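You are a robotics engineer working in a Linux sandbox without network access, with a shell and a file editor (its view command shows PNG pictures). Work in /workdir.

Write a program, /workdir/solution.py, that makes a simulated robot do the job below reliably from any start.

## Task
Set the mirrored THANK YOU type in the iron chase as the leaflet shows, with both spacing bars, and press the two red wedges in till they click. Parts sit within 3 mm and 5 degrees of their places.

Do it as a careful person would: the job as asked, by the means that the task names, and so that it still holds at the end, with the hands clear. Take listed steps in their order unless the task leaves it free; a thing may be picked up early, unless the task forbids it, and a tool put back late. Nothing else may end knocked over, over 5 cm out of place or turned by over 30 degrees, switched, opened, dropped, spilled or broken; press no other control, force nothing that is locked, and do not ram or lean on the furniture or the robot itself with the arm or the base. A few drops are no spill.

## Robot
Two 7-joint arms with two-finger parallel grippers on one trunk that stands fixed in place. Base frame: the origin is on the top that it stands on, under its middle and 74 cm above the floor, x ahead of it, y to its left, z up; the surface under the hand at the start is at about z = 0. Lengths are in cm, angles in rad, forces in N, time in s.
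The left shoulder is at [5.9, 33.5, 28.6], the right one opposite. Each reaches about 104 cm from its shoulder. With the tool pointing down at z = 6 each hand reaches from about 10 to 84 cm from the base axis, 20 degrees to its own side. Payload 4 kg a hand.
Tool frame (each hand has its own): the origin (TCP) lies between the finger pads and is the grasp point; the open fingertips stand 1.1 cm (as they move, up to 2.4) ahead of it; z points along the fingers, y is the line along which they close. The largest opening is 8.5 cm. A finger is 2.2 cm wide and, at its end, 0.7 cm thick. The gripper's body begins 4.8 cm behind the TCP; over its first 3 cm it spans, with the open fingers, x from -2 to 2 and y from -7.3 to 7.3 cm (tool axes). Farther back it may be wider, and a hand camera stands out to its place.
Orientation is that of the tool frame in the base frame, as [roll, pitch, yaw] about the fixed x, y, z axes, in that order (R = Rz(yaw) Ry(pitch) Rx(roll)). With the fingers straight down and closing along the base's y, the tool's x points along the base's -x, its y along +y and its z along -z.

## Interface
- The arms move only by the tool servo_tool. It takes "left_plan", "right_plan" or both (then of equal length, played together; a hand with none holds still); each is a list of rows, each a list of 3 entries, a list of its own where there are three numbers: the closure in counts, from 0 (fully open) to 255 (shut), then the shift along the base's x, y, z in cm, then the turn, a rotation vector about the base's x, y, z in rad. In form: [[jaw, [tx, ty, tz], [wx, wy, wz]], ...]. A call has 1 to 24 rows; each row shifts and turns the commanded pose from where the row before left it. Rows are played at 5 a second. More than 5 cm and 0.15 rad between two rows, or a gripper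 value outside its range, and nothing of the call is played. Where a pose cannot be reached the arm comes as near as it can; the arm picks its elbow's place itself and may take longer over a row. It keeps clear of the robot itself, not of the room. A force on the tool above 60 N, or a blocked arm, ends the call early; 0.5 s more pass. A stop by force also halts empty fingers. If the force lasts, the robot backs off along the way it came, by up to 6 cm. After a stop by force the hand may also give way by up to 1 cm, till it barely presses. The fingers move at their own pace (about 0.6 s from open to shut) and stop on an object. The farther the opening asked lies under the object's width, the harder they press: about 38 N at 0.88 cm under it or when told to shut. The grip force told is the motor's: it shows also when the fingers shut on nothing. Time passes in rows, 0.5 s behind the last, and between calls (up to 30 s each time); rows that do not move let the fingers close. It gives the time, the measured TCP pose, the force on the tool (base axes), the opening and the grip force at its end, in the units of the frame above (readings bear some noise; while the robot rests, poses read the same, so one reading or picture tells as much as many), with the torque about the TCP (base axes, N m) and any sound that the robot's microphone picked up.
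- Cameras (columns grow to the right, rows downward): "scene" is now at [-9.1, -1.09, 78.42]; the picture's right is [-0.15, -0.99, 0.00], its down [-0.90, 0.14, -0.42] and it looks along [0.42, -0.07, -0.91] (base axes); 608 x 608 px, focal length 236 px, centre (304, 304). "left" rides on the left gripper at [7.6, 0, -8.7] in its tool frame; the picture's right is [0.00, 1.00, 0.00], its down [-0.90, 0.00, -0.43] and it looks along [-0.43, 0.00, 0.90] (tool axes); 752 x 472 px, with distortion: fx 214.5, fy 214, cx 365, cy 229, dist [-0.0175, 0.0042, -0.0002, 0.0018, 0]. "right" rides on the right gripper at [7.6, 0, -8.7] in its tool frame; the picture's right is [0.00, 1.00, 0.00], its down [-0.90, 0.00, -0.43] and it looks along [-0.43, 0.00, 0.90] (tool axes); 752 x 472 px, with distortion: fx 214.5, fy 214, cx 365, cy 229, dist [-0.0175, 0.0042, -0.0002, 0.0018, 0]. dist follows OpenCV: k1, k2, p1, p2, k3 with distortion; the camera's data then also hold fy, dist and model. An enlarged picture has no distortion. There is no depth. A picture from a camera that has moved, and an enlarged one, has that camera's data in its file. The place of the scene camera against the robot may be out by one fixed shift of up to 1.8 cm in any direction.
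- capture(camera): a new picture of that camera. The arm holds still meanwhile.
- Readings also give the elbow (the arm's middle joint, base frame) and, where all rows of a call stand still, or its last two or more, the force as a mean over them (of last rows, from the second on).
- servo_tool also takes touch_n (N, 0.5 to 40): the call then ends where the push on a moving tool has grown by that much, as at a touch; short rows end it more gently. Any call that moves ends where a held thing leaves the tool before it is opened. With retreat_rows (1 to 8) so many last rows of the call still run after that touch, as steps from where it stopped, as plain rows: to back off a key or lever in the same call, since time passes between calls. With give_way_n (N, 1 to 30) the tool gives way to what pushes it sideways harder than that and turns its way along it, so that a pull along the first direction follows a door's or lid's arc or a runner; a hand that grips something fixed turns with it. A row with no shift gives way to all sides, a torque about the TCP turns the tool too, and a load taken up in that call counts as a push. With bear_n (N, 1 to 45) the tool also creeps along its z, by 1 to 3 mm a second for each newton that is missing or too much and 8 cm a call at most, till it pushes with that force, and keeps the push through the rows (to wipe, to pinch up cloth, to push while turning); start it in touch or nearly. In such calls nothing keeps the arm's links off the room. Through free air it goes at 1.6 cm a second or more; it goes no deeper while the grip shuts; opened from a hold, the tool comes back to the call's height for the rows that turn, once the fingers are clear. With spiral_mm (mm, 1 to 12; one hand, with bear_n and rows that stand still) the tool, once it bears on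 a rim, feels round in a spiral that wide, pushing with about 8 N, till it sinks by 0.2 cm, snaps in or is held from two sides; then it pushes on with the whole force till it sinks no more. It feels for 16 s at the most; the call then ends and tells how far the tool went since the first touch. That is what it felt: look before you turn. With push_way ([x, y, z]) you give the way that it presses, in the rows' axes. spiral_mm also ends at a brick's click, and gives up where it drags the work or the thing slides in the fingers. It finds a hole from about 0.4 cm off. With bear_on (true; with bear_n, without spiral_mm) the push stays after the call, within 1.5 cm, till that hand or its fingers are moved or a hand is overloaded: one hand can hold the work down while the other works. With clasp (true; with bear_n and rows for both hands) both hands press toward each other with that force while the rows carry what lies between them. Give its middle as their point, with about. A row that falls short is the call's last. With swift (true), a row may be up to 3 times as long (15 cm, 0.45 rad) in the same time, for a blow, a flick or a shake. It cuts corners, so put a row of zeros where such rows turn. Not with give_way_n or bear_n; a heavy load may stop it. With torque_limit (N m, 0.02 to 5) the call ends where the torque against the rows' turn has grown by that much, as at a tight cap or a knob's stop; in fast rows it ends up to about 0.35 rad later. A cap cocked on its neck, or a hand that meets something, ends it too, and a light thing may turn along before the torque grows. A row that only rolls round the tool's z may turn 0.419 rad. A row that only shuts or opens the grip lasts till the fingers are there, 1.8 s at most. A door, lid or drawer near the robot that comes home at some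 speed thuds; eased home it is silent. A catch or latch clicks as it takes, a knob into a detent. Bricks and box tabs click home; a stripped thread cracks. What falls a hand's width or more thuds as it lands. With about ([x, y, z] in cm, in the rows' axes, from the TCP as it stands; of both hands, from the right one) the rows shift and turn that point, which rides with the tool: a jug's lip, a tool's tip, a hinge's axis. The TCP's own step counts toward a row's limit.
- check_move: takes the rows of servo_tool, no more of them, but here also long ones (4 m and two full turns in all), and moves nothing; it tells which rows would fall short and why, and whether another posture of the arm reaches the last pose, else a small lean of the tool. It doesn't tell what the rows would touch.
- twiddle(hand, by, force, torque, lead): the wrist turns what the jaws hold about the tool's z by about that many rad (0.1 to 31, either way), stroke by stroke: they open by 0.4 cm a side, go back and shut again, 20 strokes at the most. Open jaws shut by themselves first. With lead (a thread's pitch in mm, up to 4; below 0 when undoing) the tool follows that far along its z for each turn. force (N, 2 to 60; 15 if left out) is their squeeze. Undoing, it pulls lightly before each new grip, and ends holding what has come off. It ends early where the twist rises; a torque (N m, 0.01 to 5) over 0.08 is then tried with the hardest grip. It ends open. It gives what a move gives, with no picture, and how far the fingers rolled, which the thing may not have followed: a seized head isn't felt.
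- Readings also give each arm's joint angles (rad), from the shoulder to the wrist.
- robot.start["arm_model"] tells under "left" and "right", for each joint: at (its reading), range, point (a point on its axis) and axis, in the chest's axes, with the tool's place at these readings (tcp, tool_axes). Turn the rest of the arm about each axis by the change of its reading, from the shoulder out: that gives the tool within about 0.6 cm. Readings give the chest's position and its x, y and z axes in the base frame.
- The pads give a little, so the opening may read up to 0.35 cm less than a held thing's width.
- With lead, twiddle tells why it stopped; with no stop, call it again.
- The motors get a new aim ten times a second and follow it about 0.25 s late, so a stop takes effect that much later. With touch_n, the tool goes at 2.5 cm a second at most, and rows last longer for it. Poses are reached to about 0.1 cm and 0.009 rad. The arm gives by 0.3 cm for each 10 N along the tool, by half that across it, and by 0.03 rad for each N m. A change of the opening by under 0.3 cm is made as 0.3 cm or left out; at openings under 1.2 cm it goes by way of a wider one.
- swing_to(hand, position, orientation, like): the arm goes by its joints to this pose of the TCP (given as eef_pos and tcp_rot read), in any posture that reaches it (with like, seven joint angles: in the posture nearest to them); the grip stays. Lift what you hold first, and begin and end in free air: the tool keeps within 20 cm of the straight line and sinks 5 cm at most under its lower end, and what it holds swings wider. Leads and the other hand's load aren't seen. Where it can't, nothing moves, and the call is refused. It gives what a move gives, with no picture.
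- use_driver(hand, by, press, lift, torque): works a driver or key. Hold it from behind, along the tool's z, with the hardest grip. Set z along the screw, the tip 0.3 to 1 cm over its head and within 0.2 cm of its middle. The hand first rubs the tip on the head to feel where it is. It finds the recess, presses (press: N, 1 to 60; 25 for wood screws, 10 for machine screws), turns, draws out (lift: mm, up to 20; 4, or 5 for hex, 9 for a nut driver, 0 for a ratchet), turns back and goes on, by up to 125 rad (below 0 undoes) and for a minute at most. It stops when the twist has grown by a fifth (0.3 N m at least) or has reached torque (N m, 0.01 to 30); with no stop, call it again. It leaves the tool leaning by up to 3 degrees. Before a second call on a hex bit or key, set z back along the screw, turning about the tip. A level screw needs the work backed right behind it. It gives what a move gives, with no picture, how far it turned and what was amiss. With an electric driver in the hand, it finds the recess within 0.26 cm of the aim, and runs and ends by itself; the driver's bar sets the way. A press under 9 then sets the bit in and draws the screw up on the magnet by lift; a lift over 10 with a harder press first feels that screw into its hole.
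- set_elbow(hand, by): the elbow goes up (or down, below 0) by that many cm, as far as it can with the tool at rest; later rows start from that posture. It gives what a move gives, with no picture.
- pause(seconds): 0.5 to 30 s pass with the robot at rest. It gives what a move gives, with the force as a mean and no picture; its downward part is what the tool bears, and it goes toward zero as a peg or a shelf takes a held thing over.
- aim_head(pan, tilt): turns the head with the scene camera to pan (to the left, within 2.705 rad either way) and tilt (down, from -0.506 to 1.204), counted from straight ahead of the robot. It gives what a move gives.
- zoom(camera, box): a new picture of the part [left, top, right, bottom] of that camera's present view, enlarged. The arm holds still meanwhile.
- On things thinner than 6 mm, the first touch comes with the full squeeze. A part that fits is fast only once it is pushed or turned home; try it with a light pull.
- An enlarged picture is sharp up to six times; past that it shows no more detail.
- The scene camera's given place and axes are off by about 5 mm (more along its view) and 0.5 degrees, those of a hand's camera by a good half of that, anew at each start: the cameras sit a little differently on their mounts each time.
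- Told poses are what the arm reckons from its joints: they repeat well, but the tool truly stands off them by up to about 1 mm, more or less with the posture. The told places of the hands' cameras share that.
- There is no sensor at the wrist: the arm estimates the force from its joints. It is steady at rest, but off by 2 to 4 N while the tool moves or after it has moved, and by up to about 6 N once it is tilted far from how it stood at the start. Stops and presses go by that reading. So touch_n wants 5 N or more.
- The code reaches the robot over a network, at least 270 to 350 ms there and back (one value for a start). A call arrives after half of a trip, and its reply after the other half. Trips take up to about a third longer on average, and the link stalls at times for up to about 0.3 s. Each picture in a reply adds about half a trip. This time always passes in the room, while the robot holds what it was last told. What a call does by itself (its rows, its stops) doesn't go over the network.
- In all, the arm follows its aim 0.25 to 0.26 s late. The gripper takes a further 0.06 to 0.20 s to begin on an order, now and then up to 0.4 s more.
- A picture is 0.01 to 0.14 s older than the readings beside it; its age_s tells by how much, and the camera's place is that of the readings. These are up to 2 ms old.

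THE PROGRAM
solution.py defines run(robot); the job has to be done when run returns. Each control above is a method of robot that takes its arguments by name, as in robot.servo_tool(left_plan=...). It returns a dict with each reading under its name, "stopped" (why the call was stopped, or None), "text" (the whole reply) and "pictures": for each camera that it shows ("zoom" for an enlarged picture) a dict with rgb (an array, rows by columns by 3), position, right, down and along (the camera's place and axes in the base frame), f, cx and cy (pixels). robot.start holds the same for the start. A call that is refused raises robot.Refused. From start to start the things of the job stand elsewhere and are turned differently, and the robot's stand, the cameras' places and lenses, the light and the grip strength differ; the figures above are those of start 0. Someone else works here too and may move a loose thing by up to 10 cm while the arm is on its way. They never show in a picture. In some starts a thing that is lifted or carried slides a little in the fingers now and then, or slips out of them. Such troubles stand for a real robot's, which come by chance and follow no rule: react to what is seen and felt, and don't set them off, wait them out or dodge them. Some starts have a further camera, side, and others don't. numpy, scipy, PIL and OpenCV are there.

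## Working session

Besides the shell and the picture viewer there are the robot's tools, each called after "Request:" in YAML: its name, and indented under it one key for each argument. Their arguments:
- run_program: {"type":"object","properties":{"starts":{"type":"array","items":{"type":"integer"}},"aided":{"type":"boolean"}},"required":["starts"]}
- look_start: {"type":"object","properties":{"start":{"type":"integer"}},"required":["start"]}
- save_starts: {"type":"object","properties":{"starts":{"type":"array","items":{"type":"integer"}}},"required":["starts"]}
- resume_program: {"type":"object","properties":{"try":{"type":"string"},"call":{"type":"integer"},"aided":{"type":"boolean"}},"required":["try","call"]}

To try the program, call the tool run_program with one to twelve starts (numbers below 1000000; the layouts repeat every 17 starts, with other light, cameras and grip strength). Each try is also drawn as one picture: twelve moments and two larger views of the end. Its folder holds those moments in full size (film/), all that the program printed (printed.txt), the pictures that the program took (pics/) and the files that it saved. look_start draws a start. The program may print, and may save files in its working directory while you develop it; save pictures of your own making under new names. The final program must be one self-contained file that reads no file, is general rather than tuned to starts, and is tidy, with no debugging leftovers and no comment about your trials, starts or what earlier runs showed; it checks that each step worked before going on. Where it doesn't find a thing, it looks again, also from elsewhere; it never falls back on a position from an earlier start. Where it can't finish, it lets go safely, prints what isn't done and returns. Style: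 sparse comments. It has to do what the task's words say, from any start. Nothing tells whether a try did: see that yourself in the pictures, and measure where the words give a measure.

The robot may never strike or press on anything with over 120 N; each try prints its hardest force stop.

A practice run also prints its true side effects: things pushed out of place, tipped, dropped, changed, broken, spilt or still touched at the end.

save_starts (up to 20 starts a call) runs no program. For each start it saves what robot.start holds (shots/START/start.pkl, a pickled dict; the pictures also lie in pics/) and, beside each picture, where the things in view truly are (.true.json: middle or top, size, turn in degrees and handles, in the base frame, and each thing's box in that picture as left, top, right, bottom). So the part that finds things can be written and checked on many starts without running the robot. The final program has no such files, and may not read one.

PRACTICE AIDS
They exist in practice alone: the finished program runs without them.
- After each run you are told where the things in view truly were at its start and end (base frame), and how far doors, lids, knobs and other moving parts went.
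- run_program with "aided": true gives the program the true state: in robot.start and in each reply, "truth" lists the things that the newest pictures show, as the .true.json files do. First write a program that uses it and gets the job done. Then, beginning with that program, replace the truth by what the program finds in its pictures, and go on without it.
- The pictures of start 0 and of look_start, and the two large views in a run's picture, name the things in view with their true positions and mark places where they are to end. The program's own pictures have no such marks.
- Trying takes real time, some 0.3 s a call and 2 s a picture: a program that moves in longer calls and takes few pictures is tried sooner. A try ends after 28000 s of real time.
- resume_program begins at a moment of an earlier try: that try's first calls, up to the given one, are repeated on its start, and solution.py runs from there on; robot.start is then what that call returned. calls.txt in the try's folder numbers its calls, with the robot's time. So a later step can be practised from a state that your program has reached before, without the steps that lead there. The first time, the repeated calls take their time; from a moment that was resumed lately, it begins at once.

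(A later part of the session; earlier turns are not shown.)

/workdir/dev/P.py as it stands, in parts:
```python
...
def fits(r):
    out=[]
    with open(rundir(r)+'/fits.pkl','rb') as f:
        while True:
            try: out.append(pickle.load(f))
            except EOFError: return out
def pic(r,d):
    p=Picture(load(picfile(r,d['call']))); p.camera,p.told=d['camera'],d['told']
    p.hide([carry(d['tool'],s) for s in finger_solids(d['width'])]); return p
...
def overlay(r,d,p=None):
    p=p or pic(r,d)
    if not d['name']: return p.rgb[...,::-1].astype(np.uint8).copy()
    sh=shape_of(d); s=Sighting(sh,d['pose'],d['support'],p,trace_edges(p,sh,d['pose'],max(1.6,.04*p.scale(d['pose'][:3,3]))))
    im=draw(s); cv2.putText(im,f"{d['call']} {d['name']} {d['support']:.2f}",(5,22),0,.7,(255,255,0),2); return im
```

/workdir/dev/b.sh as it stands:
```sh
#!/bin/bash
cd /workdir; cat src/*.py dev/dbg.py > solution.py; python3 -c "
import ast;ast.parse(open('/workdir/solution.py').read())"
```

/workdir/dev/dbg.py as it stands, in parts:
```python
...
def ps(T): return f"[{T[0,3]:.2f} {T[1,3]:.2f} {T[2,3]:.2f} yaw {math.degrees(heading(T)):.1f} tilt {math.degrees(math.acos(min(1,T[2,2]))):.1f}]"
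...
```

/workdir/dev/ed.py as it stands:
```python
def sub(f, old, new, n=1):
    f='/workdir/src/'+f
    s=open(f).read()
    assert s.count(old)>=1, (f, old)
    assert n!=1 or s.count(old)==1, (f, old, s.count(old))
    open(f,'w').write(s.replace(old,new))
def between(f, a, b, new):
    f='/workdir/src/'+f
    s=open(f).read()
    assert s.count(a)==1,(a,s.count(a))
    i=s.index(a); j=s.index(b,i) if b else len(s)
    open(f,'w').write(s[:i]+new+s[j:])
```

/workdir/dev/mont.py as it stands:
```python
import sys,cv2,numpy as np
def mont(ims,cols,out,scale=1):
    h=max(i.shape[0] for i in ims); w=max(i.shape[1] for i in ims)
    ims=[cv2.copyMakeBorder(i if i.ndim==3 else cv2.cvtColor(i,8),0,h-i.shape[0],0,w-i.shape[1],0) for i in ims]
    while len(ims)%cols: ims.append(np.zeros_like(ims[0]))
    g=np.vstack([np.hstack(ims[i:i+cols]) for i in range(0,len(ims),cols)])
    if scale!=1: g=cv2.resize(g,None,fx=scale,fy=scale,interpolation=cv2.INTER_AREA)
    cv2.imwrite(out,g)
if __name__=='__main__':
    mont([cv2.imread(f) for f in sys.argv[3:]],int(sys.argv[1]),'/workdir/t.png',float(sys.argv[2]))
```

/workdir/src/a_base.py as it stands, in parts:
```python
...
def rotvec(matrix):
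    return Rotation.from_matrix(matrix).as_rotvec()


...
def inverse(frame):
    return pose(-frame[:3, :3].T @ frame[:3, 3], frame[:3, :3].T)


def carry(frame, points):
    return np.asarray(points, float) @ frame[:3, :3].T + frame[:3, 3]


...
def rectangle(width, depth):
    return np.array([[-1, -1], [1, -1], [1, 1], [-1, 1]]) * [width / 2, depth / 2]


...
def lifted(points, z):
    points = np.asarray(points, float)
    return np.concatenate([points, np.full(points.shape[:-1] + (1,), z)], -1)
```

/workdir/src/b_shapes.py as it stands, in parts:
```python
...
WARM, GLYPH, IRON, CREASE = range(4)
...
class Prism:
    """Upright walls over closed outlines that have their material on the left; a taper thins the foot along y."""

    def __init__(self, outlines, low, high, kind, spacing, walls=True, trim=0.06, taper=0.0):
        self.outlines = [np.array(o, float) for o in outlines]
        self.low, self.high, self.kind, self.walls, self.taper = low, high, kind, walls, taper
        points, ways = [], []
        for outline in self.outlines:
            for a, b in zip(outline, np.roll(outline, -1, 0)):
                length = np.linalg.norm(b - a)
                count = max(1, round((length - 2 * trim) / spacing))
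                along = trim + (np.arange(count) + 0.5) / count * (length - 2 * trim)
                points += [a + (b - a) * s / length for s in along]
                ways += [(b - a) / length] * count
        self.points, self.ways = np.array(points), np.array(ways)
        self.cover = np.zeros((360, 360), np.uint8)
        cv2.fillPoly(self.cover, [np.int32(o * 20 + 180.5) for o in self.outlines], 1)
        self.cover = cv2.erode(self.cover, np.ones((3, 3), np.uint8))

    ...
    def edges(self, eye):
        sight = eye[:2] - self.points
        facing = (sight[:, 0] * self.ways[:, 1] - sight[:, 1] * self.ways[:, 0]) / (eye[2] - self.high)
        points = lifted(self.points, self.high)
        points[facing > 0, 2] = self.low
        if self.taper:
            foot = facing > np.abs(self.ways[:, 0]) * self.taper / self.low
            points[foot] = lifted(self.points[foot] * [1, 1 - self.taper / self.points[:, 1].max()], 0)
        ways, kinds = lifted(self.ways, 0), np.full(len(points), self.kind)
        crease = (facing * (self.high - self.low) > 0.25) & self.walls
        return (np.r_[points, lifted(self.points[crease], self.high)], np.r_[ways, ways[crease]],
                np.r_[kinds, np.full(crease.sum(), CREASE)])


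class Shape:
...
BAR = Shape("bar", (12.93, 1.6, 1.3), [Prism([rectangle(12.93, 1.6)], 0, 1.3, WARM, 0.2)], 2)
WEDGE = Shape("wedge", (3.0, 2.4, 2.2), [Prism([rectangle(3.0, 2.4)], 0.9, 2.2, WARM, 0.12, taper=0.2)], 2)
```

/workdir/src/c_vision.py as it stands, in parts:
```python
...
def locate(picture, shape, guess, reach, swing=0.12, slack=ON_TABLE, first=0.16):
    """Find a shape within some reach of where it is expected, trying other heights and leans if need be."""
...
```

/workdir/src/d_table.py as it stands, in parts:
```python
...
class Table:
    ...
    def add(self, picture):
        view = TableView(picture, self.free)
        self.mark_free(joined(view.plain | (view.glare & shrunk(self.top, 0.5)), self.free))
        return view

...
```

View /workdir/t.png

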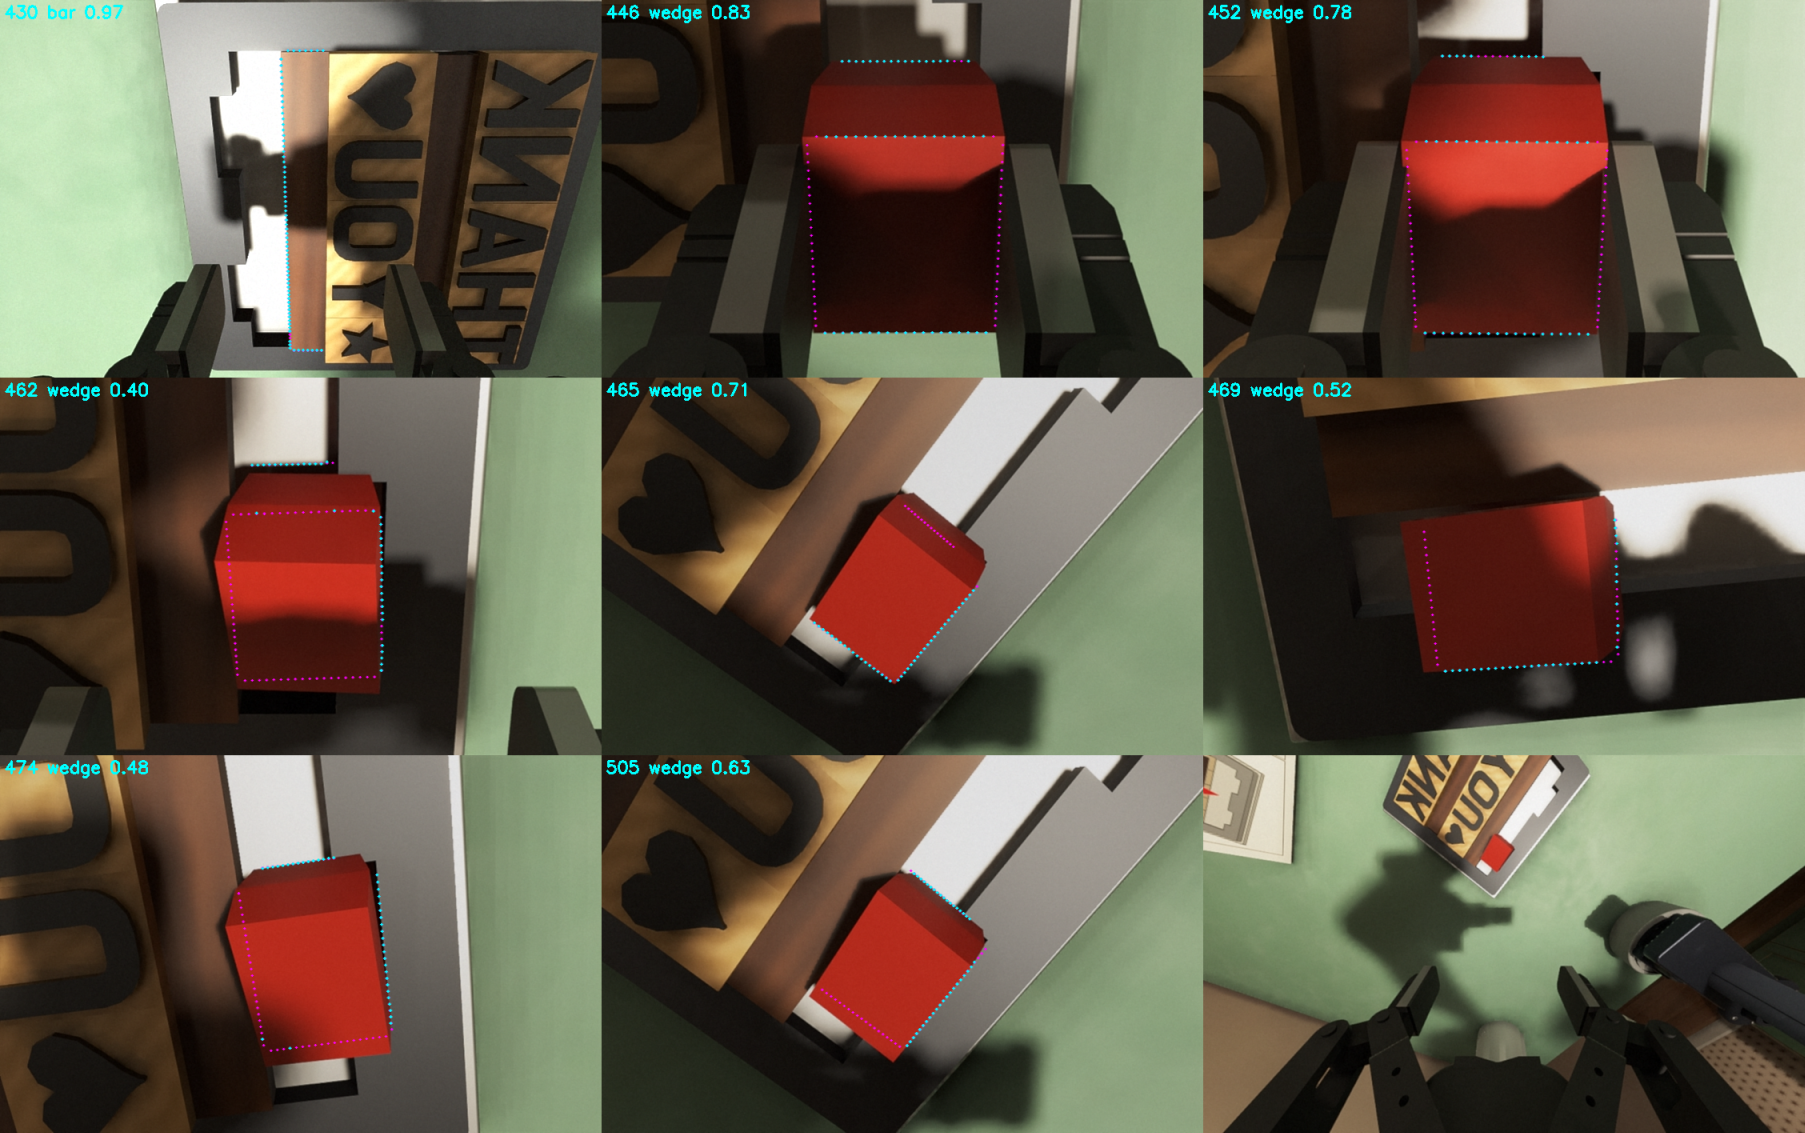

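```bash
cd /workdir && for r in runs/017_* runs/018_*; do echo "== $r"; awk '/PLAN wedge/{p=1} p' $r/log.txt | grep -E "PLAN|in hand|leg|seat|pressed|TROUBLE" | grep -v "leg \[ *-\?0.35" | cut -c1-150 | sed 's/^ *\([0-9]*\) *[0-9.]*~\? */\1 /' | head -24; done | cut -c1-130 > /tmp/w.txt; wc /tmp/w.txt; head -150 /tmp/w.txt
```

```text
  287  3712 18731 /tmp/w.txt
== runs/017_start10
467 PLAN wedge ('left', 0, 0.0) cost 0.0 [42.51 -21.65 0.00 yaw -77.2 tilt 0.0] 
478 in hand [-0.06 -0.    0.  ] 0.5 free [-0.29 -0.   -0.21] [0.   0.03 0.  ] 0.87
482 leg [ 0.22 -0.07  1.8   0.18] at [ 0.25 -0.11  1.83] [0.3, -1.1, -1.5]
483 leg [ 0.   -0.07  0.92] at [ 0.27 -0.03  1.53] [0.9, 0.7, -0.2]
483 TROUBLE caught
487 in hand [ 0. -0. -0.] 0.87 free [-0.  0. -0.] [-0.  0. -0.] 0.87
491 leg [-0.3  -0.07  1.8  -0.18] at [-0.29 -0.06  1.78] [-1.4, -0.4, -0.3]
492 leg [ 0.   -0.07  0.92] at [-0.15 -0.03  0.87] [-1.7, -0.5, 0.5]
493 in hand [-0.01 -0.    0.  ] 0.61 free [ 0.14 -0.    0.15] [ 0.   -0.01  0.  ] 0.75
493 seat [-0.16 -0.03 0.07 yaw 0.3 tilt 0.2] [0.88 0.88 0.87 0.87]
501 pressed -0.02 [-3.4, -1.8, 3.5]
504 PLAN wedge ('left', 0, 0.0) cost 0.0 [9.43 -8.59 0.00 yaw -7.9 tilt 0.0] 
513 in hand [-0. -0.  0.] 0.4 free [-0.24 -0.   -0.21] [0.   0.04 0.  ] 0.81
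517 leg [ 0.22 -0.07  1.8   0.18] at [-0.11 -0.08  1.79] [-5.6, 2.0, 3.2]
518 leg [ 0.   -0.07  0.92] at [-0.12 -0.04  0.81] [-2.7, -0.8, -0.8]
519 in hand [-0.02  0.    0.  ] 0.55 free [-0.76  0.04 -0.84] [-0.    0.02 -0.  ] 0.79
519 seat [-0.88 0.00 -0.82 yaw -0.3 tilt 1.1] [ 0.    0.01 -0.05 -0.05]
527 pressed -0.03 [-2.3, 0.7, 1.5]
== runs/017_start11
350 PLAN wedge ('left', 1, 0.0) cost 0.0 [34.42 41.19 0.00 yaw -16.4 tilt 0.0] 
361 in hand [ 0.   -0.04  0.  ] 1.0 free [ 0.   -0.01  0.05] [-0.  0.  0.] 1.0
365 leg [ 0.22 -0.07  1.8   0.18] at [ 0.12 -0.04  1.81] [1.7, 2.8, 0.5]
366 leg [ 0.   -0.07  0.92] at [ 0.05 -0.05  0.96] [2.8, -0.2, 0.9]
367 in hand [ 0.   -0.01  0.  ] 0.88 free [ 0.   -0.02  0.01] [-0.01  0.    0.  ] 0.89
367 seat [0.05 -0.06 0.16 yaw 0.1 tilt 0.2] [0.96 0.97 0.96 0.96]
375 pressed -0.05 [1.4, -1.1, 4.9]
378 PLAN wedge ('left', 0, -0.3) cost 2.6 [18.94 44.79 0.00 yaw -144.4 tilt 0.0] 
389 in hand [ 0.05  0.   -0.  ] 0.42 free [ 0.25 -0.   -0.19] [ 0.   -0.03 -0.  ] 0.87
393 leg [ 0.22 -0.07  1.8   0.18] at [ 0.26 -0.02  1.74] [1.3, -0.9, -0.4]
394 leg [ 0.   -0.07  0.92] at [ 0.24 -0.07  0.85] [1.0, -3.6, -0.6]
395 in hand [ 0.01 -0.    0.  ] 0.54 free [-0.25  0.    0.19] [ 0.    0.02 -0.  ] 0.57
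395 seat [0.24 -0.07 0.05 yaw -0.1 tilt 0.3] [0.84 0.84 0.86 0.85]
403 pressed -0.06 [0.0, -1.9, 6.5]
== runs/017_start5
483 PLAN wedge ('left', 0, 0.0) cost 0.0 [39.19 -22.06 0.00 yaw 142.6 tilt 0.0] 
496 in hand [-0.01 -0.    0.  ] 0.42 free [ 0.23 -0.   -0.22] [ 0.   -0.04 -0.  ] 0.89
500 leg [-0.22 -0.07  1.8  -0.18] at [ 0.12 -0.1   1.79] [-0.3, 7.3, 3.1]
501 leg [ 0.   -0.07  0.92] at [ 0.11 -0.12  0.94] [-0.2, 3.9, 1.8]
502 in hand [0.05 0.   0.  ] 0.44 free [ 0.41  0.02 -0.35] [-0.   -0.07  0.  ] 0.85
502 seat [0.52 -0.10 -0.21 yaw 0.3 tilt 4.2] [0.48 0.48 0.7  0.7 ]
510 pressed -0.02 [-1.7, 3.5, 3.0]
513 PLAN wedge ('left', 0, 0.0) cost 0.9 [23.52 -30.87 0.00 yaw 61.7 tilt 0.0] 
522 in hand [ 0.02  0.   -0.  ] 0.41 free [ 0.16 -0.   -0.22] [ 0.   -0.05 -0.  ] 0.87
526 leg [-0.22 -0.07  1.8  -0.18] at [ 0.11 -0.08  1.79] [0.0, 8.0, 3.3]
527 leg [ 0.   -0.07  0.92] at [ 0.12 -0.02  0.83] [-1.5, 2.8, 1.2]
528 in hand [0.02 0.   0.  ] 0.53 free [-0.2  -0.    0.24] [-0.    0.03  0.  ] 0.82
528 seat [-0.08 -0.02 0.27 yaw 0.1 tilt 1.3] [1.1  1.1  1.03 1.04]
536 pressed -0.02 [-1.4, 2.4, 4.9]
== runs/017_start7
421 PLAN wedge ('left', 1, 0.0) cost 0.0 [32.03 37.04 0.00 yaw -127.0 tilt 0.0] 
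434 in hand [ 0.    0.09 -0.  ] 0.72 free [ 0.   -0.01 -0.18] [ 0. -0. -0.] 1.0
438 leg [-0.22 -0.07  1.8  -0.18] at [-0.06 -0.05  1.86] [-1.5, -2.6, 0.2]
439 leg [ 0.   -0.07  0.92] at [-0.02 -0.06  0.92] [-0.9, -1.1, 0.8]
440 in hand [-0. -0.  0.] 0.89 free [-0. -0.  0.] [-0. -0. -0.] 0.89
440 seat [-0.02 -0.06 0.12 yaw 0.1 tilt 0.3] [0.92 0.91 0.93 0.92]
448 pressed -0.03 [0.0, -3.3, 6.5]
451 PLAN wedge ('left', 0, -0.3) cost 2.6 [18.77 44.48 0.00 yaw -144.8 tilt 0.0] 
463 in hand [ 0.02 -0.   -0.  ] 0.5 free [ 0.29  0.   -0.19] [-0.   -0.02  0.  ] 0.87
467 leg [ 0.22 -0.07  1.8   0.18] at [ 0.24 -0.07  1.85] [-0.7, -0.9, -0.8]
468 leg [ 0.   -0.07  0.92] at [ 0.24 -0.03  0.9 ] [-0.7, -4.5, 1.3]
469 in hand [-0. -0. -0.] 0.57 free [ 0.14  0.   -0.1 ] [-0.   -0.01  0.  ] 0.59
469 seat [0.23 -0.03 0.10 yaw 0.2 tilt 0.3] [0.89 0.89 0.91 0.91]
477 pressed -0.02 [-0.9, -0.8, 7.3]
== runs/018_start34
457 PLAN wedge ('left', 1, 0.0) cost 0.0 [29.64 -29.10 0.00 yaw -177.0 tilt 0.0] 
468 in hand [ 0.    0.01 -0.  ] 1.0 free [ 0.    0.   -0.01] [-0. -0. -0.] 1.0
472 leg [-0.22 -0.07  1.8  -0.18] at [-0.07 -0.14  1.81] [-3.0, 0.8, 0.7]
473 leg [ 0.   -0.07  0.92] at [-0.04 -0.08  0.94] [-0.5, -0.2, 1.7]
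474 in hand [ 0.   -0.01  0.  ] 0.89 free [ 0.   -0.01  0.01] [-0.01  0.    0.  ] 0.89
474 seat [-0.04 -0.08 0.14 yaw 0.1 tilt 0.1] [0.94 0.94 0.94 0.94]
481 pressed -0.03 [-0.9, -0.8, 0.2]
484 PLAN wedge ('right', 0, 0.0) cost 0.8 [46.74 -2.34 0.00 yaw -38.4 tilt 0.0] 
505 in hand [0.07 0.   0.  ] 0.38 free [ 0.31  0.   -0.21] [-0.   -0.04  0.  ] 0.89
509 leg [-0.22 -0.07  1.8  -0.18] at [-0.26 -0.11  1.82] [1.0, 1.2, 1.7]
510 leg [ 0.   -0.07  0.92] at [-0.23 -0.03  1.5 ] [2.0, 1.4, 0.4]
510 TROUBLE caught
514 in hand [ 0. -0.  0.] 0.89 free [-0.02  0.    0.02] [ 0.    0.01 -0.  ] 0.87
518 leg [ 0.3  -0.07  1.8   0.18] at [ 0.26 -0.06  1.77] [1.7, 0.8, -0.2]
519 leg [ 0.   -0.07  0.92] at [ 0.17 -0.06  0.96] [-2.3, 0.0, 0.9]
520 in hand [ 0.01 -0.    0.  ] 0.63 free [ 0.96 -0.04 -1.08] [ 0.   -0.05 -0.  ] 0.76
520 seat [1.13 -0.10 -0.91 yaw -0.3 tilt 3.2] [-0.2  -0.2  -0.03 -0.03]
527 pressed -0.04 [-1.5, -2.0, 2.1]
== runs/018_start35
348 PLAN wedge ('left', 0, 0.0) cost 0.0 [32.82 -28.86 0.00 yaw -26.2 tilt 0.0] 
362 in hand [ 0. -0.  0.] 0.53 free [-0.25 -0.   -0.23] [0.   0.04 0.  ] 0.89
366 leg [ 0.22 -0.07  1.8   0.18] at [ 0.22 -0.09  1.8 ] [0.1, 1.1, -0.3]
367 leg [ 0.   -0.07  0.92] at [ 0.17 -0.06  1.52] [0.4, 0.1, 2.4]
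367 TROUBLE caught
371 in hand [0. 0. 0.] 0.89 free [ 0.01 -0.    0.  ] [-0. -0. -0.] 0.89
375 leg [-0.3  -0.07  1.8  -0.18] at [-0.24 -0.04  1.85] [1.0, -0.9, 1.4]
376 leg [ 0.   -0.07  0.92] at [-0.17 -0.02  0.89] [0.2, 2.3, 1.9]
377 in hand [0.01 0.   0.  ] 0.67 free [ 0.23 -0.    0.23] [-0.   -0.03 -0.  ] 0.76
377 seat [-0.16 -0.02 0.09 yaw -0.2 tilt 0.2] [0.88 0.89 0.88 0.89]
384 pressed -0.03 [0.0, 0.2, 3.2]
387 PLAN wedge ('left', 1, 0.15) cost 0.9 [46.40 -25.42 0.00 yaw -160.6 tilt 0.0] 
399 in hand [-0.   -0.01 -0.  ] 1.0 free [ 0.   -0.01  0.01] [-0.01  0.    0.  ] 1.0
403 leg [ 0.22 -0.07  1.8   0.18] at [ 0.04 -0.09  1.77] [-0.1, 4.0, 0.8]
404 leg [ 0.   -0.07  0.92] at [ 0.01 -0.06  0.95] [0.3, 0.9, 2.3]
405 in hand [ 0. -0.  0.] 0.89 free [ 0.   -0.01  0.01] [-0.01  0.    0.  ] 0.89
405 seat [0.01 -0.07 0.15 yaw -0.1 tilt 0.1] [0.95 0.95 0.95 0.95]
412 pressed -0.04 [-0.2, -0.2, 3.0]
== runs/018_start36
429 PLAN wedge ('left', 0, -0.15) cost 1.1 [29.79 35.67 0.00 yaw -178.8 tilt 0.0] 
442 in hand [ 0.01  0.   -0.  ] 0.5 free [ 0.26 -0.   -0.22] [ 0.   -0.02 -0.  ] 0.87
446 leg [ 0.22 -0.07  1.8   0.18] at [ 0.2  -0.07  1.74] [0.6, -0.4, -0.1]
447 leg [ 0.   -0.07  0.92] at [ 0.23 -0.09  0.9 ] [0.2, -3.2, 1.3]
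448 in hand [-0.  0. -0.] 0.54 free [ 0.83  0.01 -0.76] [ 0.    0.01 -0.  ] 0.7
448 seat [1.07 -0.09 -0.65 yaw -0.0 tilt 0.2] [0.14 0.14 0.15 0.15]
455 pressed -0.02 [0.1, 0.3, 2.3]
458 PLAN wedge ('left', 1, -0.15) cost 1.6 [45.98 27.01 0.00 yaw 26.2 tilt 0.0] 
470 in hand [ 0.   -0.03  0.  ] 1.0 free [ 0.   -0.    0.04] [-0.  0.  0.] 1.0
474 leg [-0.22 -0.07  1.8  -0.18] at [-0.08 -0.07  1.79] [0.7, -3.3, 1.4]
475 leg [ 0.   -0.07  0.92] at [-0.04 -0.05  0.93] [0.3, 0.0, 2.4]
476 in hand [ 0.   -0.01  0.  ] 0.89 free [ 0.   -0.01  0.  ] [-0.  0.  0.] 0.89
476 seat [-0.04 -0.06 0.13 yaw 0.1 tilt 0.2] [0.93 0.94 0.92 0.93]
484 pressed -0.02 [1.4, 0.8, 4.8]
== runs/018_start37
349 PLAN wedge ('left', 0, 0.0) cost 0.8 [43.89 63.86 0.00 yaw -102.8 tilt 0.0] 
359 in hand [0.04 0.   0.  ] 0.5 free [ 0.27  0.   -0.22] [-0.   -0.03  0.  ] 0.87
363 leg [-0.22 -0.07  1.8  -0.18] at [-0.3  -0.08  1.8 ] [0.0, 0.0, 1.5]
364 leg [ 0.   -0.07  0.92] at [-0.21 -0.06  1.5 ] [1.9, 1.0, 2.2]
364 TROUBLE caught
368 in hand [0. 0. 0.] 0.87 free [-0.01  0.    0.01] [-0.  0.  0.] 0.87
372 leg [ 0.3  -0.07  1.8   0.18] at [ 0.3  -0.01  1.79] [0.7, 2.0, 1.0]
373 leg [ 0.   -0.07  0.92] at [ 0.13 -0.06  0.89] [2.4, -3.1, 0.3]
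374 in hand [-0. -0. -0.] 0.55 free [ 0.5  -0.01 -0.51] [-0.   -0.08  0.  ] 0.9
374 seat [0.64 -0.07 -0.42 yaw -0.0 tilt 4.4] [0.27 0.26 0.5  0.49]
381 pressed -0.05 [0.6, 0.6, 3.6]
384 PLAN wedge ('left', 0, -0.3) cost 2.6 [25.08 37.41 0.00 yaw -161.8 tilt 0.0] 
396 in hand [ 0.05  0.   -0.  ] 0.5 free [ 0.33 -0.   -0.19] [ 0.   -0.02 -0.  ] 0.87
400 leg [ 0.22 -0.07  1.8   0.18] at [ 0.22 -0.05  1.79] [0.9, 1.0, 0.6]
401 leg [ 0.   -0.07  0.92] at [ 0.2  -0.05  0.94] [0.2, -2.0, 1.5]
402 in hand [ 0. -0.  0.] 0.55 free [ 0.04 -0.   -0.03] [ 0. -0. -0.] 0.55
402 seat [0.20 -0.05 0.14 yaw -0.1 tilt 0.3] [0.93 0.94 0.95 0.95]
409 pressed -0.05 [0.6, -0.5, 2.1]
== runs/018_start38
487 PLAN wedge ('left', 0, 0.0) cost 0.0 [31.25 -19.27 0.00 yaw 7.7 tilt 0.0] 
502 in hand [-0.03 -0.    0.  ] 0.5 free [-0.26 -0.   -0.22] [0.   0.03 0.  ] 0.87
506 leg [ 0.22 -0.07  1.8   0.18] at [-0.16 -0.07  1.8 ] [-0.1, 6.8, 1.8]
507 leg [ 0.   -0.07  0.92] at [-0.12 -0.06  0.9 ] [-0.3, 3.5, -0.1]
508 in hand [-0.01 -0.    0.  ] 0.55 free [0.27 0.   0.29] [ 0.   -0.03  0.  ] 0.79
508 seat [0.14 -0.06 0.39 yaw 0.0 tilt 1.5] [1.15 1.15 1.23 1.22]
515 pressed -0.02 [-0.7, 0.3, 1.3]
518 PLAN wedge ('right', 1, -0.15) cost 1.8 [48.42 1.71 0.00 yaw 60.8 tilt 0.0] 
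538 in hand [-0.   -0.01  0.  ] 1.0 free [0.   0.03 0.04] [-0. -0. -0.] 1.0
542 leg [ 0.22 -0.07  1.8   0.18] at [ 0.05 -0.06  1.8 ] [1.2, 2.7, -0.5]
543 leg [ 0.   -0.07  0.92] at [ 0.03 -0.04  0.94] [0.8, 1.5, -0.3]
544 in hand [-0.   -0.01  0.  ] 0.89 free [-0.   -0.01  0.01] [-0.01 -0.   -0.  ] 0.88
544 seat [0.03 -0.05 0.14 yaw -0.1 tilt 0.2] [0.94 0.94 0.94 0.95]
```

```bash
cd /workdir/dev && cat P.py; python3 - <<'E'
from ed import *
sub('b_shapes.py','''a taper thins the foot along y."""''','''a taper thins the foot in x and y."""''')
sub('b_shapes.py','trim=0.06, taper=0.0):','trim=0.06, taper=None):')
sub('b_shapes.py','''            foot = facing > np.abs(self.ways[:, 0]) * self.taper / self.low
            points[foot] = lifted(self.points[foot] * [1, 1 - self.taper / self.points[:, 1].max()], 0)
''','''            foot = facing > np.abs(self.ways[:, ::-1]) @ self.taper / self.low
            points[foot] = lifted(self.points[foot] * (1 - self.taper / self.points.max(0)), 0)
''')
sub('b_shapes.py','0.12, taper=0.2)','0.12, taper=(0.2, 0.2))')
E
./b.sh
```

```text
import sys,glob,json,pickle,time,os
sys.path.insert(0,'/workdir/dev')
from mont import mont
for _f in sorted(glob.glob('/workdir/src/*.py')):
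    exec(compile(open(_f).read(),_f,'exec'))
def load(f):
    p={k:(np.array(v) if isinstance(v,list) else v) for k,v in json.load(open(f[:-4]+'.json')).items()}
    p['rgb']=cv2.imread(f)[...,::-1].copy(); return p
def draw(s,im=None):
    p=s.picture
    if im is None: im=p.rgb[...,::-1].astype(np.uint8).copy()
    pts,_,k=s.shape.edges(carry(inverse(s.pose),p.eye))
    for u in p.project(carry(s.pose,pts)): cv2.circle(im,tuple(np.int32(u*16+.5)),16,(255,0,255),-1,cv2.LINE_AA,4)
    if s.edges:
        e=edge_errors(p,s.pose,s.edges)
        for u,x in zip(s.edges['pixels'],e):
            if abs(x)<max(.9,.022*p.scale(s.pose[:3,3])): cv2.circle(im,tuple(np.int32(u*16+.5)),20,(255,255,0),-1,cv2.LINE_AA,4)
    return im

exec(open('/workdir/dev/dbg.py').read())
SH=dict(BLOCKS,bar=BAR,wedge=WEDGE,chase=CHASE)
def rundir(r): return glob.glob(f'/workdir/runs/{r}*')[0] if not os.path.isdir(str(r)) else r
def picfile(r,call):
    r=rundir(r)
    z=[int(l.split()[0]) for l in open(r+'/calls.txt') if l.split()[-1] in('zoom','capture')]
    fs=sorted(f for f in glob.glob(r+'/pics/*.png') if not os.path.basename(f).startswith('000') and (f.endswith('zoom.png') or f.endswith('scene.png')))
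    return fs[len(fs)-len(z)+z.index(call)]
def fits(r):
    out=[]
    with open(rundir(r)+'/fits.pkl','rb') as f:
        while True:
            try: out.append(pickle.load(f))
            except EOFError: return out
def pic(r,d):
    p=Picture(load(picfile(r,d['call']))); p.camera,p.told=d['camera'],d['told']
    p.hide([carry(d['tool'],s) for s in finger_solids(d['width'])]); return p
def shape_of(d):
    sh=copy.copy(SH[d['name']]); sh.neighbours=[(SH[n],m) for n,m in d['among']]; return sh
def overlay(r,d,p=None):
    p=p or pic(r,d)
    if not d['name']: return p.rgb[...,::-1].astype(np.uint8).copy()
    sh=shape_of(d); s=Sighting(sh,d['pose'],d['support'],p,trace_edges(p,sh,d['pose'],max(1.6,.04*p.scale(d['pose'][:3,3]))))
    im=draw(s); cv2.putText(im,f"{d['call']} {d['name']} {d['support']:.2f}",(5,22),0,.7,(255,255,0),2); return im
```

```bash
cd /workdir/dev && cat > w1.py <<'E'
from P import *
cases=[]
for r in sorted(glob.glob('/workdir/runs/018_*')):
    seen=set()
    for d in fits(r):
        if d['kind']=='locate' and d['name']=='wedge' and not d['among'] and d['call'] not in seen and d['args'][1]==0.0:
            seen.add(d['call']); cases.append((r,d))
print(len(cases))
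# first sighting after pick only: guess z about 4
cases=[(r,d) for r,d in cases if abs(d['guess'][2,3]-4)<.3]
pics=[pic(r,d) for r,d in cases]
for tx in (0,.1,.15,.2,.25,.3):
    W=Shape("wedge", (3.0, 2.4, 2.2), [Prism([rectangle(3.0, 2.4)], 0.9, 2.2, WARM, 0.12, taper=(tx,0.2))], 2)
    out=[]
    for (r,d),p in zip(cases,pics):
        g=d['guess']; q=abs((inverse(g)@d['tool'])[0,1])>.7
        if q: continue
        slid=np.array([0.5, 0.02, 0.3, 0.001, 0.2, 0.003])
        s=locate(p,W,g,.8,0.0,slid); L=inverse(g)@s.pose
        sg=np.sign(carry(inverse(g),p.eye)[0])
        out.append((L[0,3]*sg,L[2,3],rotvec(L[:3,:3])[1]*sg,s.support))
    out=np.array(out); print(tx,len(out),np.median(out,0).round(3),out[:,1].round(2))
E
python3 w1.py
```

```text
55
0 32 [-0.2  -0.2   0.02  0.87] [-0.21  0.02 -0.23  0.   -0.22 -0.22  0.01 -0.19 -0.22 -0.2  -0.2   0.   -0.21 -0.21 -0.22 -0.21  0.43 -0.1   0.02  0.37  0.32 -0.82  0.11  0.15 -0.41  0.25  0.45 -0.52  0.34 -0.45 -0.23  0.01]
0.1 32 [-0.01  0.01  0.    0.87] [ 0.03  0.28  0.01  0.25  0.02  0.01  0.25  0.01  0.02  0.04  0.02  0.24  0.01  0.01  0.01  0.03 -0.87 -0.14  0.17 -1.03  0.55 -0.6  -0.18  0.02 -0.2   0.48  0.67 -0.4   0.55 -0.23  0.    0.26]
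0.15 32 [ 0.11  0.13 -0.01  0.87] [ 0.15  0.4   0.13  0.38  0.13  0.13  0.38  0.11  0.14  0.16  0.14  0.36  0.13  0.13  0.13  0.15 -0.76 -0.05  0.2  -0.9   0.62 -0.49 -0.07  0.13 -0.09  0.6  -0.6  -0.29  0.66 -0.12  0.13  0.39]
0.2 32 [ 0.22  0.25 -0.03  0.87] [ 0.27  0.53  0.25  0.51  0.25  0.26  0.5   0.21  0.26  0.28  0.26  0.48  0.24  0.24  0.25  0.27 -0.65  0.07 -0.23 -0.67  0.73 -0.38  0.04  0.03  0.02  0.64 -1.04 -0.18  0.76 -0.01  0.25  0.51]
0.25 32 [ 0.31  0.36 -0.04  0.86] [ 0.4   0.66  0.38  0.64  0.37  0.38  0.63  0.31  0.39  0.41  0.37  0.6   0.36  0.36  0.36  0.4  -0.54  0.18 -0.11 -0.56  0.21 -0.27  0.15  0.15  0.14  0.96 -0.35 -0.07 -0.75  0.11  0.37 -0.26]
0.3 32 [ 0.22  0.26 -0.04  0.86] [ 0.52 -0.19  0.5  -0.23  0.48  0.5   0.76  0.41  0.51  0.53  0.49 -0.21 -0.06  0.48  0.48  0.52 -0.42  0.49  0.09 -0.44  0.18 -0.16  0.27  0.06  0.25  0.92 -0.81  0.04 -0.64  0.22  0.5  -0.14]
```

```bash
cd /workdir/dev && python3 - <<'E'
from ed import *
sub('b_shapes.py','taper=(0.2, 0.2))','taper=(0.1, 0.2))')
E
cd ..; awk '{n=substr($0,1,4)+0} n>=55 && n<=165' runs/018_start38/log.txt | grep -v " id \[" | cut -c1-200
```

```text
  56  80.1    found A [11.73 -20.27 0.00 yaw 133.8 tilt 0.0] 0.94
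  57  80.1    found star [22.21 8.94 0.00 yaw 136.7 tilt 0.0] 0.85
  57  80.1    found bar [12.31 5.12 0.00 yaw -90.5 tilt 0.0] 0.98
  57  80.1  PLAN K ('right', 0, 0.0) cost 2.0 [20.15 18.16 0.00 yaw -1.1 tilt 0.0] 
  58  80.1~    go left [46.81 29.   42.  ] cost 0.0 top 42.0
  59  87.0~    miss [-0.34  0.58  0.33] [ 0.88  0.36  1.23  1.26 -0.35  1.74  0.36]
  60  87.0~    go right [34.14 -1.03 10.  ] cost 0.0 top 42.0
  61  91.4~    miss [-1.03  0.03 -0.5 ] [ 0.39  0.26 -0.17  2.01  0.06  0.88 -1.88]
  62  93.5~    miss [-0.47 -0.18 -0.27] [ 0.77  0.55 -0.11  1.87  0.08  0.72 -2.54]
  63  93.5    chase [33.26 -4.66 0.77 yaw 89.8 tilt 0.1] 0.76
  64  93.5~    go right [31.14 -7.86 10.  ] cost 0.0 top 10.1
  65  97.0~    miss [0.55 0.17 0.39] [ 0.62  0.54 -0.29  1.93  0.23  0.71 -2.04]
  66  99.3~    miss [-0.39  0.23  0.2 ] [ 0.44  0.54 -0.52  2.    0.41  0.71 -1.4 ]
  67 100.8~    elbow -8.6 by 30.0 [23.9, -23.09, 65.31] [ 0.53  0.51 -0.38  2.    0.3   0.68 -1.29]
  68 103.6~    miss [0.11 0.17 0.05] [ 0.31  0.53 -0.64  2.08  0.5   0.68 -0.5 ]
  69 105.7~    elbow -10.1 by 30.0 [20.6, -22.6, 66.61] [ 0.65  0.44 -0.17  2.1   0.13  0.61 -0.13]
  70 105.7    chase [33.10 -4.66 0.51 yaw 89.7 tilt 0.3] 0.53
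  71 105.7~    go right [37.96 -4.85 10.  ] cost 0.0 top 10.1
  72 109.2~    miss [0.48 0.23 0.24] [ 0.51  0.49 -0.35  2.03  0.27  0.67  0.38]
  73 111.5~    miss [ 0.36 -0.33 -0.42] [ 0.36  0.57 -0.55  1.95  0.43  0.74  1.06]
  74 112.9~    elbow -9.1 by 30.0 [26.21, -24.71, 64.62] [ 0.42  0.55 -0.45  1.95  0.36  0.72  1.13]
  75 115.8~    miss [-0.03 -0.45  0.08] [ 0.24  0.67 -0.72  1.86  0.59  0.83  1.93]
  76 118.1~    elbow -12.6 by 30.0 [23.9, -20.41, 64.5] [ 0.64  0.55 -0.12  1.87  0.09  0.72  2.38]
  77 118.1    chase [33.20 -4.61 0.80 yaw 89.9 tilt 0.1] 0.73
  77 118.1   mount right [  71.38 -323.17  714.13   -2.88   -1.24   -1.47] [33.24 -4.58 0.00 yaw 89.9 tilt 0.0] [('[33.22 -4.59 0.00 yaw 89.8 tilt 0.0]', 0.76), ('[33.22 -4.56 0.00 yaw 89.8 tilt 0.0]'
  78 118.1~    go right [20.4  18.16  7.97] cost 0.0 top 10.1
  79 122.2~    miss [-0.02  0.36  0.16] [ 0.91  0.56  0.07  1.84 -0.05  0.74  1.73]
  80 124.4~    miss [0.08 0.67 0.02] [ 1.19  0.59  0.28  1.79 -0.22  0.78  1.02]
  81 126.8~    miss [ 0.46 -0.09  0.22] [ 1.46  0.68  0.5   1.69 -0.4   0.88  0.18]
  82 129.1~    miss [ 0.05  0.23 -0.34] [ 1.68  0.8   0.71  1.54 -0.58  1.02 -0.66]
  83 131.0~    elbow 11.5 by 30.0 [10.4, -5.51, 60.11] [ 1.43  0.72  0.27  1.53 -0.22  0.92 -0.94]
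  84 132.7~    miss [-0.26 -0.33 -0.55] [ 1.48  0.77  0.3   1.51 -0.27  0.9  -1.1 ]
  85 132.7~   close K [20.18 17.82 0.00 yaw -1.5 tilt 0.0] 0.92
  86 134.8~    miss [-0.4   0.45  0.28] [ 1.47  0.8   0.29  1.54 -0.28  0.85 -1.1 ]
  88 138.4~   width 3.41 3.4 dz -0.0
  89 138.4~    go right [29.04 -8.62  7.47] cost 0.0 top 7.5
  90 141.8~    miss [ 0.   -0.16  0.51] [ 1.24  0.63  0.11  1.82 -0.1   0.69 -0.48]
  91 144.7~    miss [-0.2  -0.22 -0.01] [ 0.67  0.48 -0.19  2.19  0.19  0.5   0.56]
  92 144.7    in hand [-0.08 -0.    0.  ] 0.75 free [ 0.01 -0.01  0.11] [-0. -0. -0.] 0.86
  93 144.7    chase [33.26 -4.57 0.00 yaw 89.9 tilt 0.0] 0.58
  94 146.9~    miss [-0.25  0.34 -0.01] [ 0.68  0.49 -0.19  2.19  0.2   0.48  0.55]
  95 149.3     stop: stopped in row 7 (right hand): the force on the tool changed by as much as was asked; the commanded pose now l [0.5, -1.5, -0.2]
  95 149.3    leg [ 1.   -0.4   0.92] at [ 0.99 -0.36  1.8 ] [0.5, -1.5, -0.2]
  95 149.3  TROUBLE caught
  97 151.0~    go right [29.04 -8.14  7.47] cost 0.0 top 7.5
  98 153.0~    miss [-0.19 -0.25 -0.23] [ 0.67  0.48 -0.2   2.17  0.2   0.5   0.55]
  99 153.0    in hand [ 0. -0.  0.] 0.73 free [ 0.09 -0.01  0.11] [ 0. -0.  0.] 0.87
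 100 153.0    chase [33.26 -4.59 0.00 yaw 89.8 tilt 0.0] 0.57
 101 155.2~    miss [ 0.06 -0.49 -0.27] [ 0.67  0.49 -0.2   2.18  0.2   0.48  0.55]
 102 157.9~   leg [ 1.4  -0.4   0.92] at [ 1.46 -0.38  0.89] [1.4, 0.5, 0.9]
 103 160.3     stop: stopped in row 7 (right hand): the force on the tool changed by as much as was asked; the commanded pose now l [0.1, 0.4, -0.6]
 103 160.3    leg [-0.05  0.05  0.92] at [ 0.79 -0.5   1.03] [0.1, 0.4, -0.6]
 104 160.3    in hand [0. 0. 0.] 0.67 free [0.06 0.   0.04] [-0.   -0.01  0.  ] 0.67
 104 160.3~   seat [0.80 -0.50 0.23 yaw 0.4 tilt 0.5] [1.03 1.01 1.04 1.03]
 106 164.5~    miss [-0.36  0.81  0.09] [ 0.63  0.44 -0.23  2.17  0.19  0.55  0.58]
 108 165.9    SET K [0.87 -0.37 0.01 yaw 0.5 tilt 0.0] 0.77
 109 165.9~    go right [ 25.85 -12.73  10.  ] cost 0.0 top 10.1
 110 170.0~    miss [ 0.13  1.01 -0.33] [ 0.76  0.32 -0.04  2.32  0.02  0.5  -0.02]
 111 170.0    SET K [0.91 -0.35 0.00 yaw 0.6 tilt 0.1] 0.74
 112 170.0~    go right [ 28.74 -13.87  10.  ] cost 0.0 top 10.1
 113 174.1~    miss [ 0.3   0.46 -0.25] [ 0.48  0.36 -0.26  2.27  0.18  0.53  0.72]
 114 174.1    SET K [0.93 -0.41 0.01 yaw 0.4 tilt 0.1] 0.73
 115 174.1~    go right [24.64 -9.85 10.  ] cost 0.0 top 10.1
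 116 177.4~    miss [ 0.03  0.04 -0.49] [ 0.69  0.34 -0.1   2.28  0.06  0.52  0.14]
 117 180.4~    miss [0.32 0.23 0.64] [ 1.01  0.34  0.16  2.28 -0.11  0.53 -0.77]
 118 180.4    SET K [0.92 -0.39 0.01 yaw 0.7 tilt 0.1] 0.85
 118 180.4  TROUBLE the K is not in its place
 120 183.1~    miss [-0.26 -0.03  0.18] [ 1.02  0.33  0.16  2.28 -0.1   0.55 -0.78]
 121 183.1~    go right [24.65 -9.85 16.  ] cost 0.0 top 16.0
 122 186.1~    miss [-0.1  -0.02  0.13] [ 0.9   0.23  0.01  2.22 -0.    0.69 -0.24]
 123 187.7~    miss [ 0.43 -0.21  0.3 ] [ 0.85  0.2  -0.04  2.19  0.01  0.76  0.  ]
 124 187.7  PLAN K ('right', 0, 0.0) cost 0.6 [29.03 -8.95 0.81 yaw 90.5 tilt 0.1] 
 125 187.7~    go right [29.02 -8.7   8.78] cost 0.0 top 16.0
 126 191.9~    miss [-0.08  0.24  0.22] [ 0.72  0.43 -0.12  2.18  0.1   0.53  0.66]
 127 191.9~   close K [29.02 -9.04 0.81 yaw 90.4 tilt 0.0] 0.76
 128 194.1~    miss [-0.56 -0.12 -0.03] [ 0.72  0.49 -0.11  2.2   0.12  0.45  0.65]
 130 197.8~   width 3.41 3.4 dz -0.03
 131 197.8~    go right [29.05 -8.62  7.44] cost 0.0 top 7.4
 132 199.7~    miss [0.08 0.91 0.28] [ 0.72  0.47 -0.12  2.19  0.12  0.49  0.64]
 133 199.7~   in hand [ 0.03 -0.    0.  ] 0.89 free [ 0.09 -0.01  0.07] [ 0. -0. -0.] 0.88
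 134 199.7    chase [33.25 -5.09 0.00 yaw 92.3 tilt 0.0] 0.61
 134 199.7  TROUBLE the chase is not where it was
 135 199.7~    go right [19.    2.22  7.44] cost 0.0 top 7.4
 136 203.8~    miss [-0.24 -0.22 -0.39] [ 1.14  0.52 -0.1   2.07  0.1   0.55  0.26]
 137 203.8~   in hand [ 0. -0.  0.] 0.9 free [ 0.06 -0.01  0.07] [-0. -0. -0.] 0.88
 140 210.6~    miss [ 0.32 -0.16  0.11] [ 1.15  0.51 -0.08  2.06  0.08  0.58  0.27]
 141 210.6~    go right [30.48 -7.47 18.  ] cost 0.0 top 18.0
 142 214.1~    miss [ 0.74 -0.42 -0.02] [ 0.9   0.27  0.12  2.   -0.04  0.88  0.04]
 143 214.1~     chase? [33.25 -4.58] 0.5742864608764648
 143 214.1    chase again ('[33.21 -5.15 0.00 yaw -87.7 tilt 0.2]', 0.8522821068763733)
 143 214.1  PLAN K ('right', 0, -0.15) cost 5.2 [19.00 2.00 0.00 yaw 90.0 tilt 0.0] 
 144 214.1~    go right [19.    2.43  8.11] cost 0.0 top 18.0
 145 219.4~    miss [-0.34 -0.22 -0.62] [ 1.2   0.59 -0.07  1.91  0.12  0.8   0.21]
 146 219.4~   close K [19.02 1.98 0.00 yaw 89.9 tilt 0.0] 0.98
 147 221.5~    miss [-0.06  0.54 -0.06] [ 1.21  0.63 -0.07  1.92  0.13  0.74  0.21]
 149 225.0~   width 3.41 3.4 dz -0.04
 150 225.0~    go right [37.24 -1.12  7.57] cost 0.0 top 7.6
 151 227.9~    miss [ 0.56 -0.2  -0.05] [ 1.21  0.57  0.09  1.96 -0.02  0.7  -0.2 ]
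 152 230.0~    miss [ 0.12  0.15 -0.23] [ 1.21  0.56  0.27  1.98 -0.23  0.64 -0.59]
 153 232.3~    miss [-0.21 -0.19 -0.18] [ 1.17  0.59  0.43  1.98 -0.49  0.64 -1.05]
 154 235.0~    miss [-0.06 -0.14  0.17] [ 1.13  0.64  0.61  1.95 -0.77  0.7  -1.55]
 155 236.9~    elbow 9.7 by 30.0 [21.69, -15.67, 63.61] [ 0.86  0.58  0.2   1.94 -0.42  0.58 -1.87]
 156 236.9~   in hand [-0.04  0.    0.  ] 0.82 free [ 0.1  -0.    0.11] [-0.   -0.01 -0.  ] 0.91
 157 236.9    chase [33.24 -5.05 0.00 yaw -87.6 tilt 0.0] 0.88
 158 239.2~    miss [0.36 0.5  0.03] [ 0.85  0.6   0.2   1.94 -0.43  0.56 -1.86]
 159 241.8~   leg [ 1.   -0.4   0.92] at [ 1.01 -0.4   0.9 ] [1.8, 0.4, -1.2]
 160 244.9~   leg [-0.05  0.05  0.92] at [-0.08 -0.01  0.91] [0.7, -1.1, -0.9]
 161 244.9~   in hand [-0. -0.  0.] 0.86 free [ 0.12 -0.    0.1 ] [ 0.   -0.01  0.  ] 0.88
 161 244.9~   seat [-0.08 -0.01 0.11 yaw -0.1 tilt 0.2] [0.92 0.91 0.92 0.9 ]
 163 248.8~    miss [-0.73 -0.03  0.12] [ 0.88  0.57  0.23  1.89 -0.41  0.64 -1.9 ]
 165 250.1    SET K [-0.01 -0.01 0.02 yaw 0.1 tilt 0.1] 0.98
 165 250.1  PLAN N ('left', 0, 0.0) cost 2.1 [47.71 -12.46 0.00 yaw -161.6 tilt 0.0] 
```

```bash
cd /workdir; grep -n "chase" runs/018_start38/log.txt | head -12 | cut -c1-200; cd dev; python3 - <<'E'
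from P import *
F=fits('018_start38')
for d in F[:200]:
    if d['name']=='chase' and d['call']<80: print(d['call'],ps(d['pose']),round(d['support'],2),d['args'][:2])
E
```

```text
1:   2   0.0~     chase? [35.31 -4.69] 0.552884042263031
2:   2   0.0    chase ('[33.97 -5.03 0.16 yaw 90.1 tilt 0.6]', 0.8382264971733093)
99:  63  93.5    chase [33.26 -4.66 0.77 yaw 89.8 tilt 0.1] 0.76
106:  70 105.7    chase [33.10 -4.66 0.51 yaw 89.7 tilt 0.3] 0.53
113:  77 118.1    chase [33.20 -4.61 0.80 yaw 89.9 tilt 0.1] 0.73
130:  93 144.7    chase [33.26 -4.57 0.00 yaw 89.9 tilt 0.0] 0.58
138: 100 153.0    chase [33.26 -4.59 0.00 yaw 89.8 tilt 0.0] 0.57
172: 134 199.7    chase [33.25 -5.09 0.00 yaw 92.3 tilt 0.0] 0.61
173: 134 199.7  TROUBLE the chase is not where it was
180: 143 214.1~     chase? [33.25 -4.58] 0.5742864608764648
181: 143 214.1    chase again ('[33.21 -5.15 0.00 yaw -87.7 tilt 0.2]', 0.8522821068763733)
196: 157 236.9    chase [33.24 -5.05 0.00 yaw -87.6 tilt 0.0] 0.88
2 [33.55 -5.03 0.16 yaw -90.0 tilt 0.6] 0.83 (0.8, 0.03)
2 [33.23 -4.12 1.04 yaw 0.5 tilt 0.5] 0.53 (0.8, 0.03)
2 [33.97 -5.03 0.16 yaw 90.1 tilt 0.6] 0.84 (0.8, 0.03)
2 [33.24 -3.12 1.35 yaw -179.7 tilt 1.7] 0.37 (0.8, 0.03)
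63 [33.26 -4.66 0.77 yaw 89.8 tilt 0.1] 0.76 (1.2, 0.05)
70 [33.10 -4.66 0.51 yaw 89.7 tilt 0.3] 0.53 (1.2, 0.05)
77 [33.20 -4.61 0.80 yaw 89.9 tilt 0.1] 0.73 (1.2, 0.05)
```

```bash
cd /workdir/dev; python3 - <<'E'
from P import *
r='018_start38'
F=[d for d in fits(r) if d['name']=='chase' and d['call']<80]
mont([overlay(r,d) for d in (F[0],F[2],F[4],F[6])],2,'/workdir/t.png',1.0)
E
```

```text
(no output)
```

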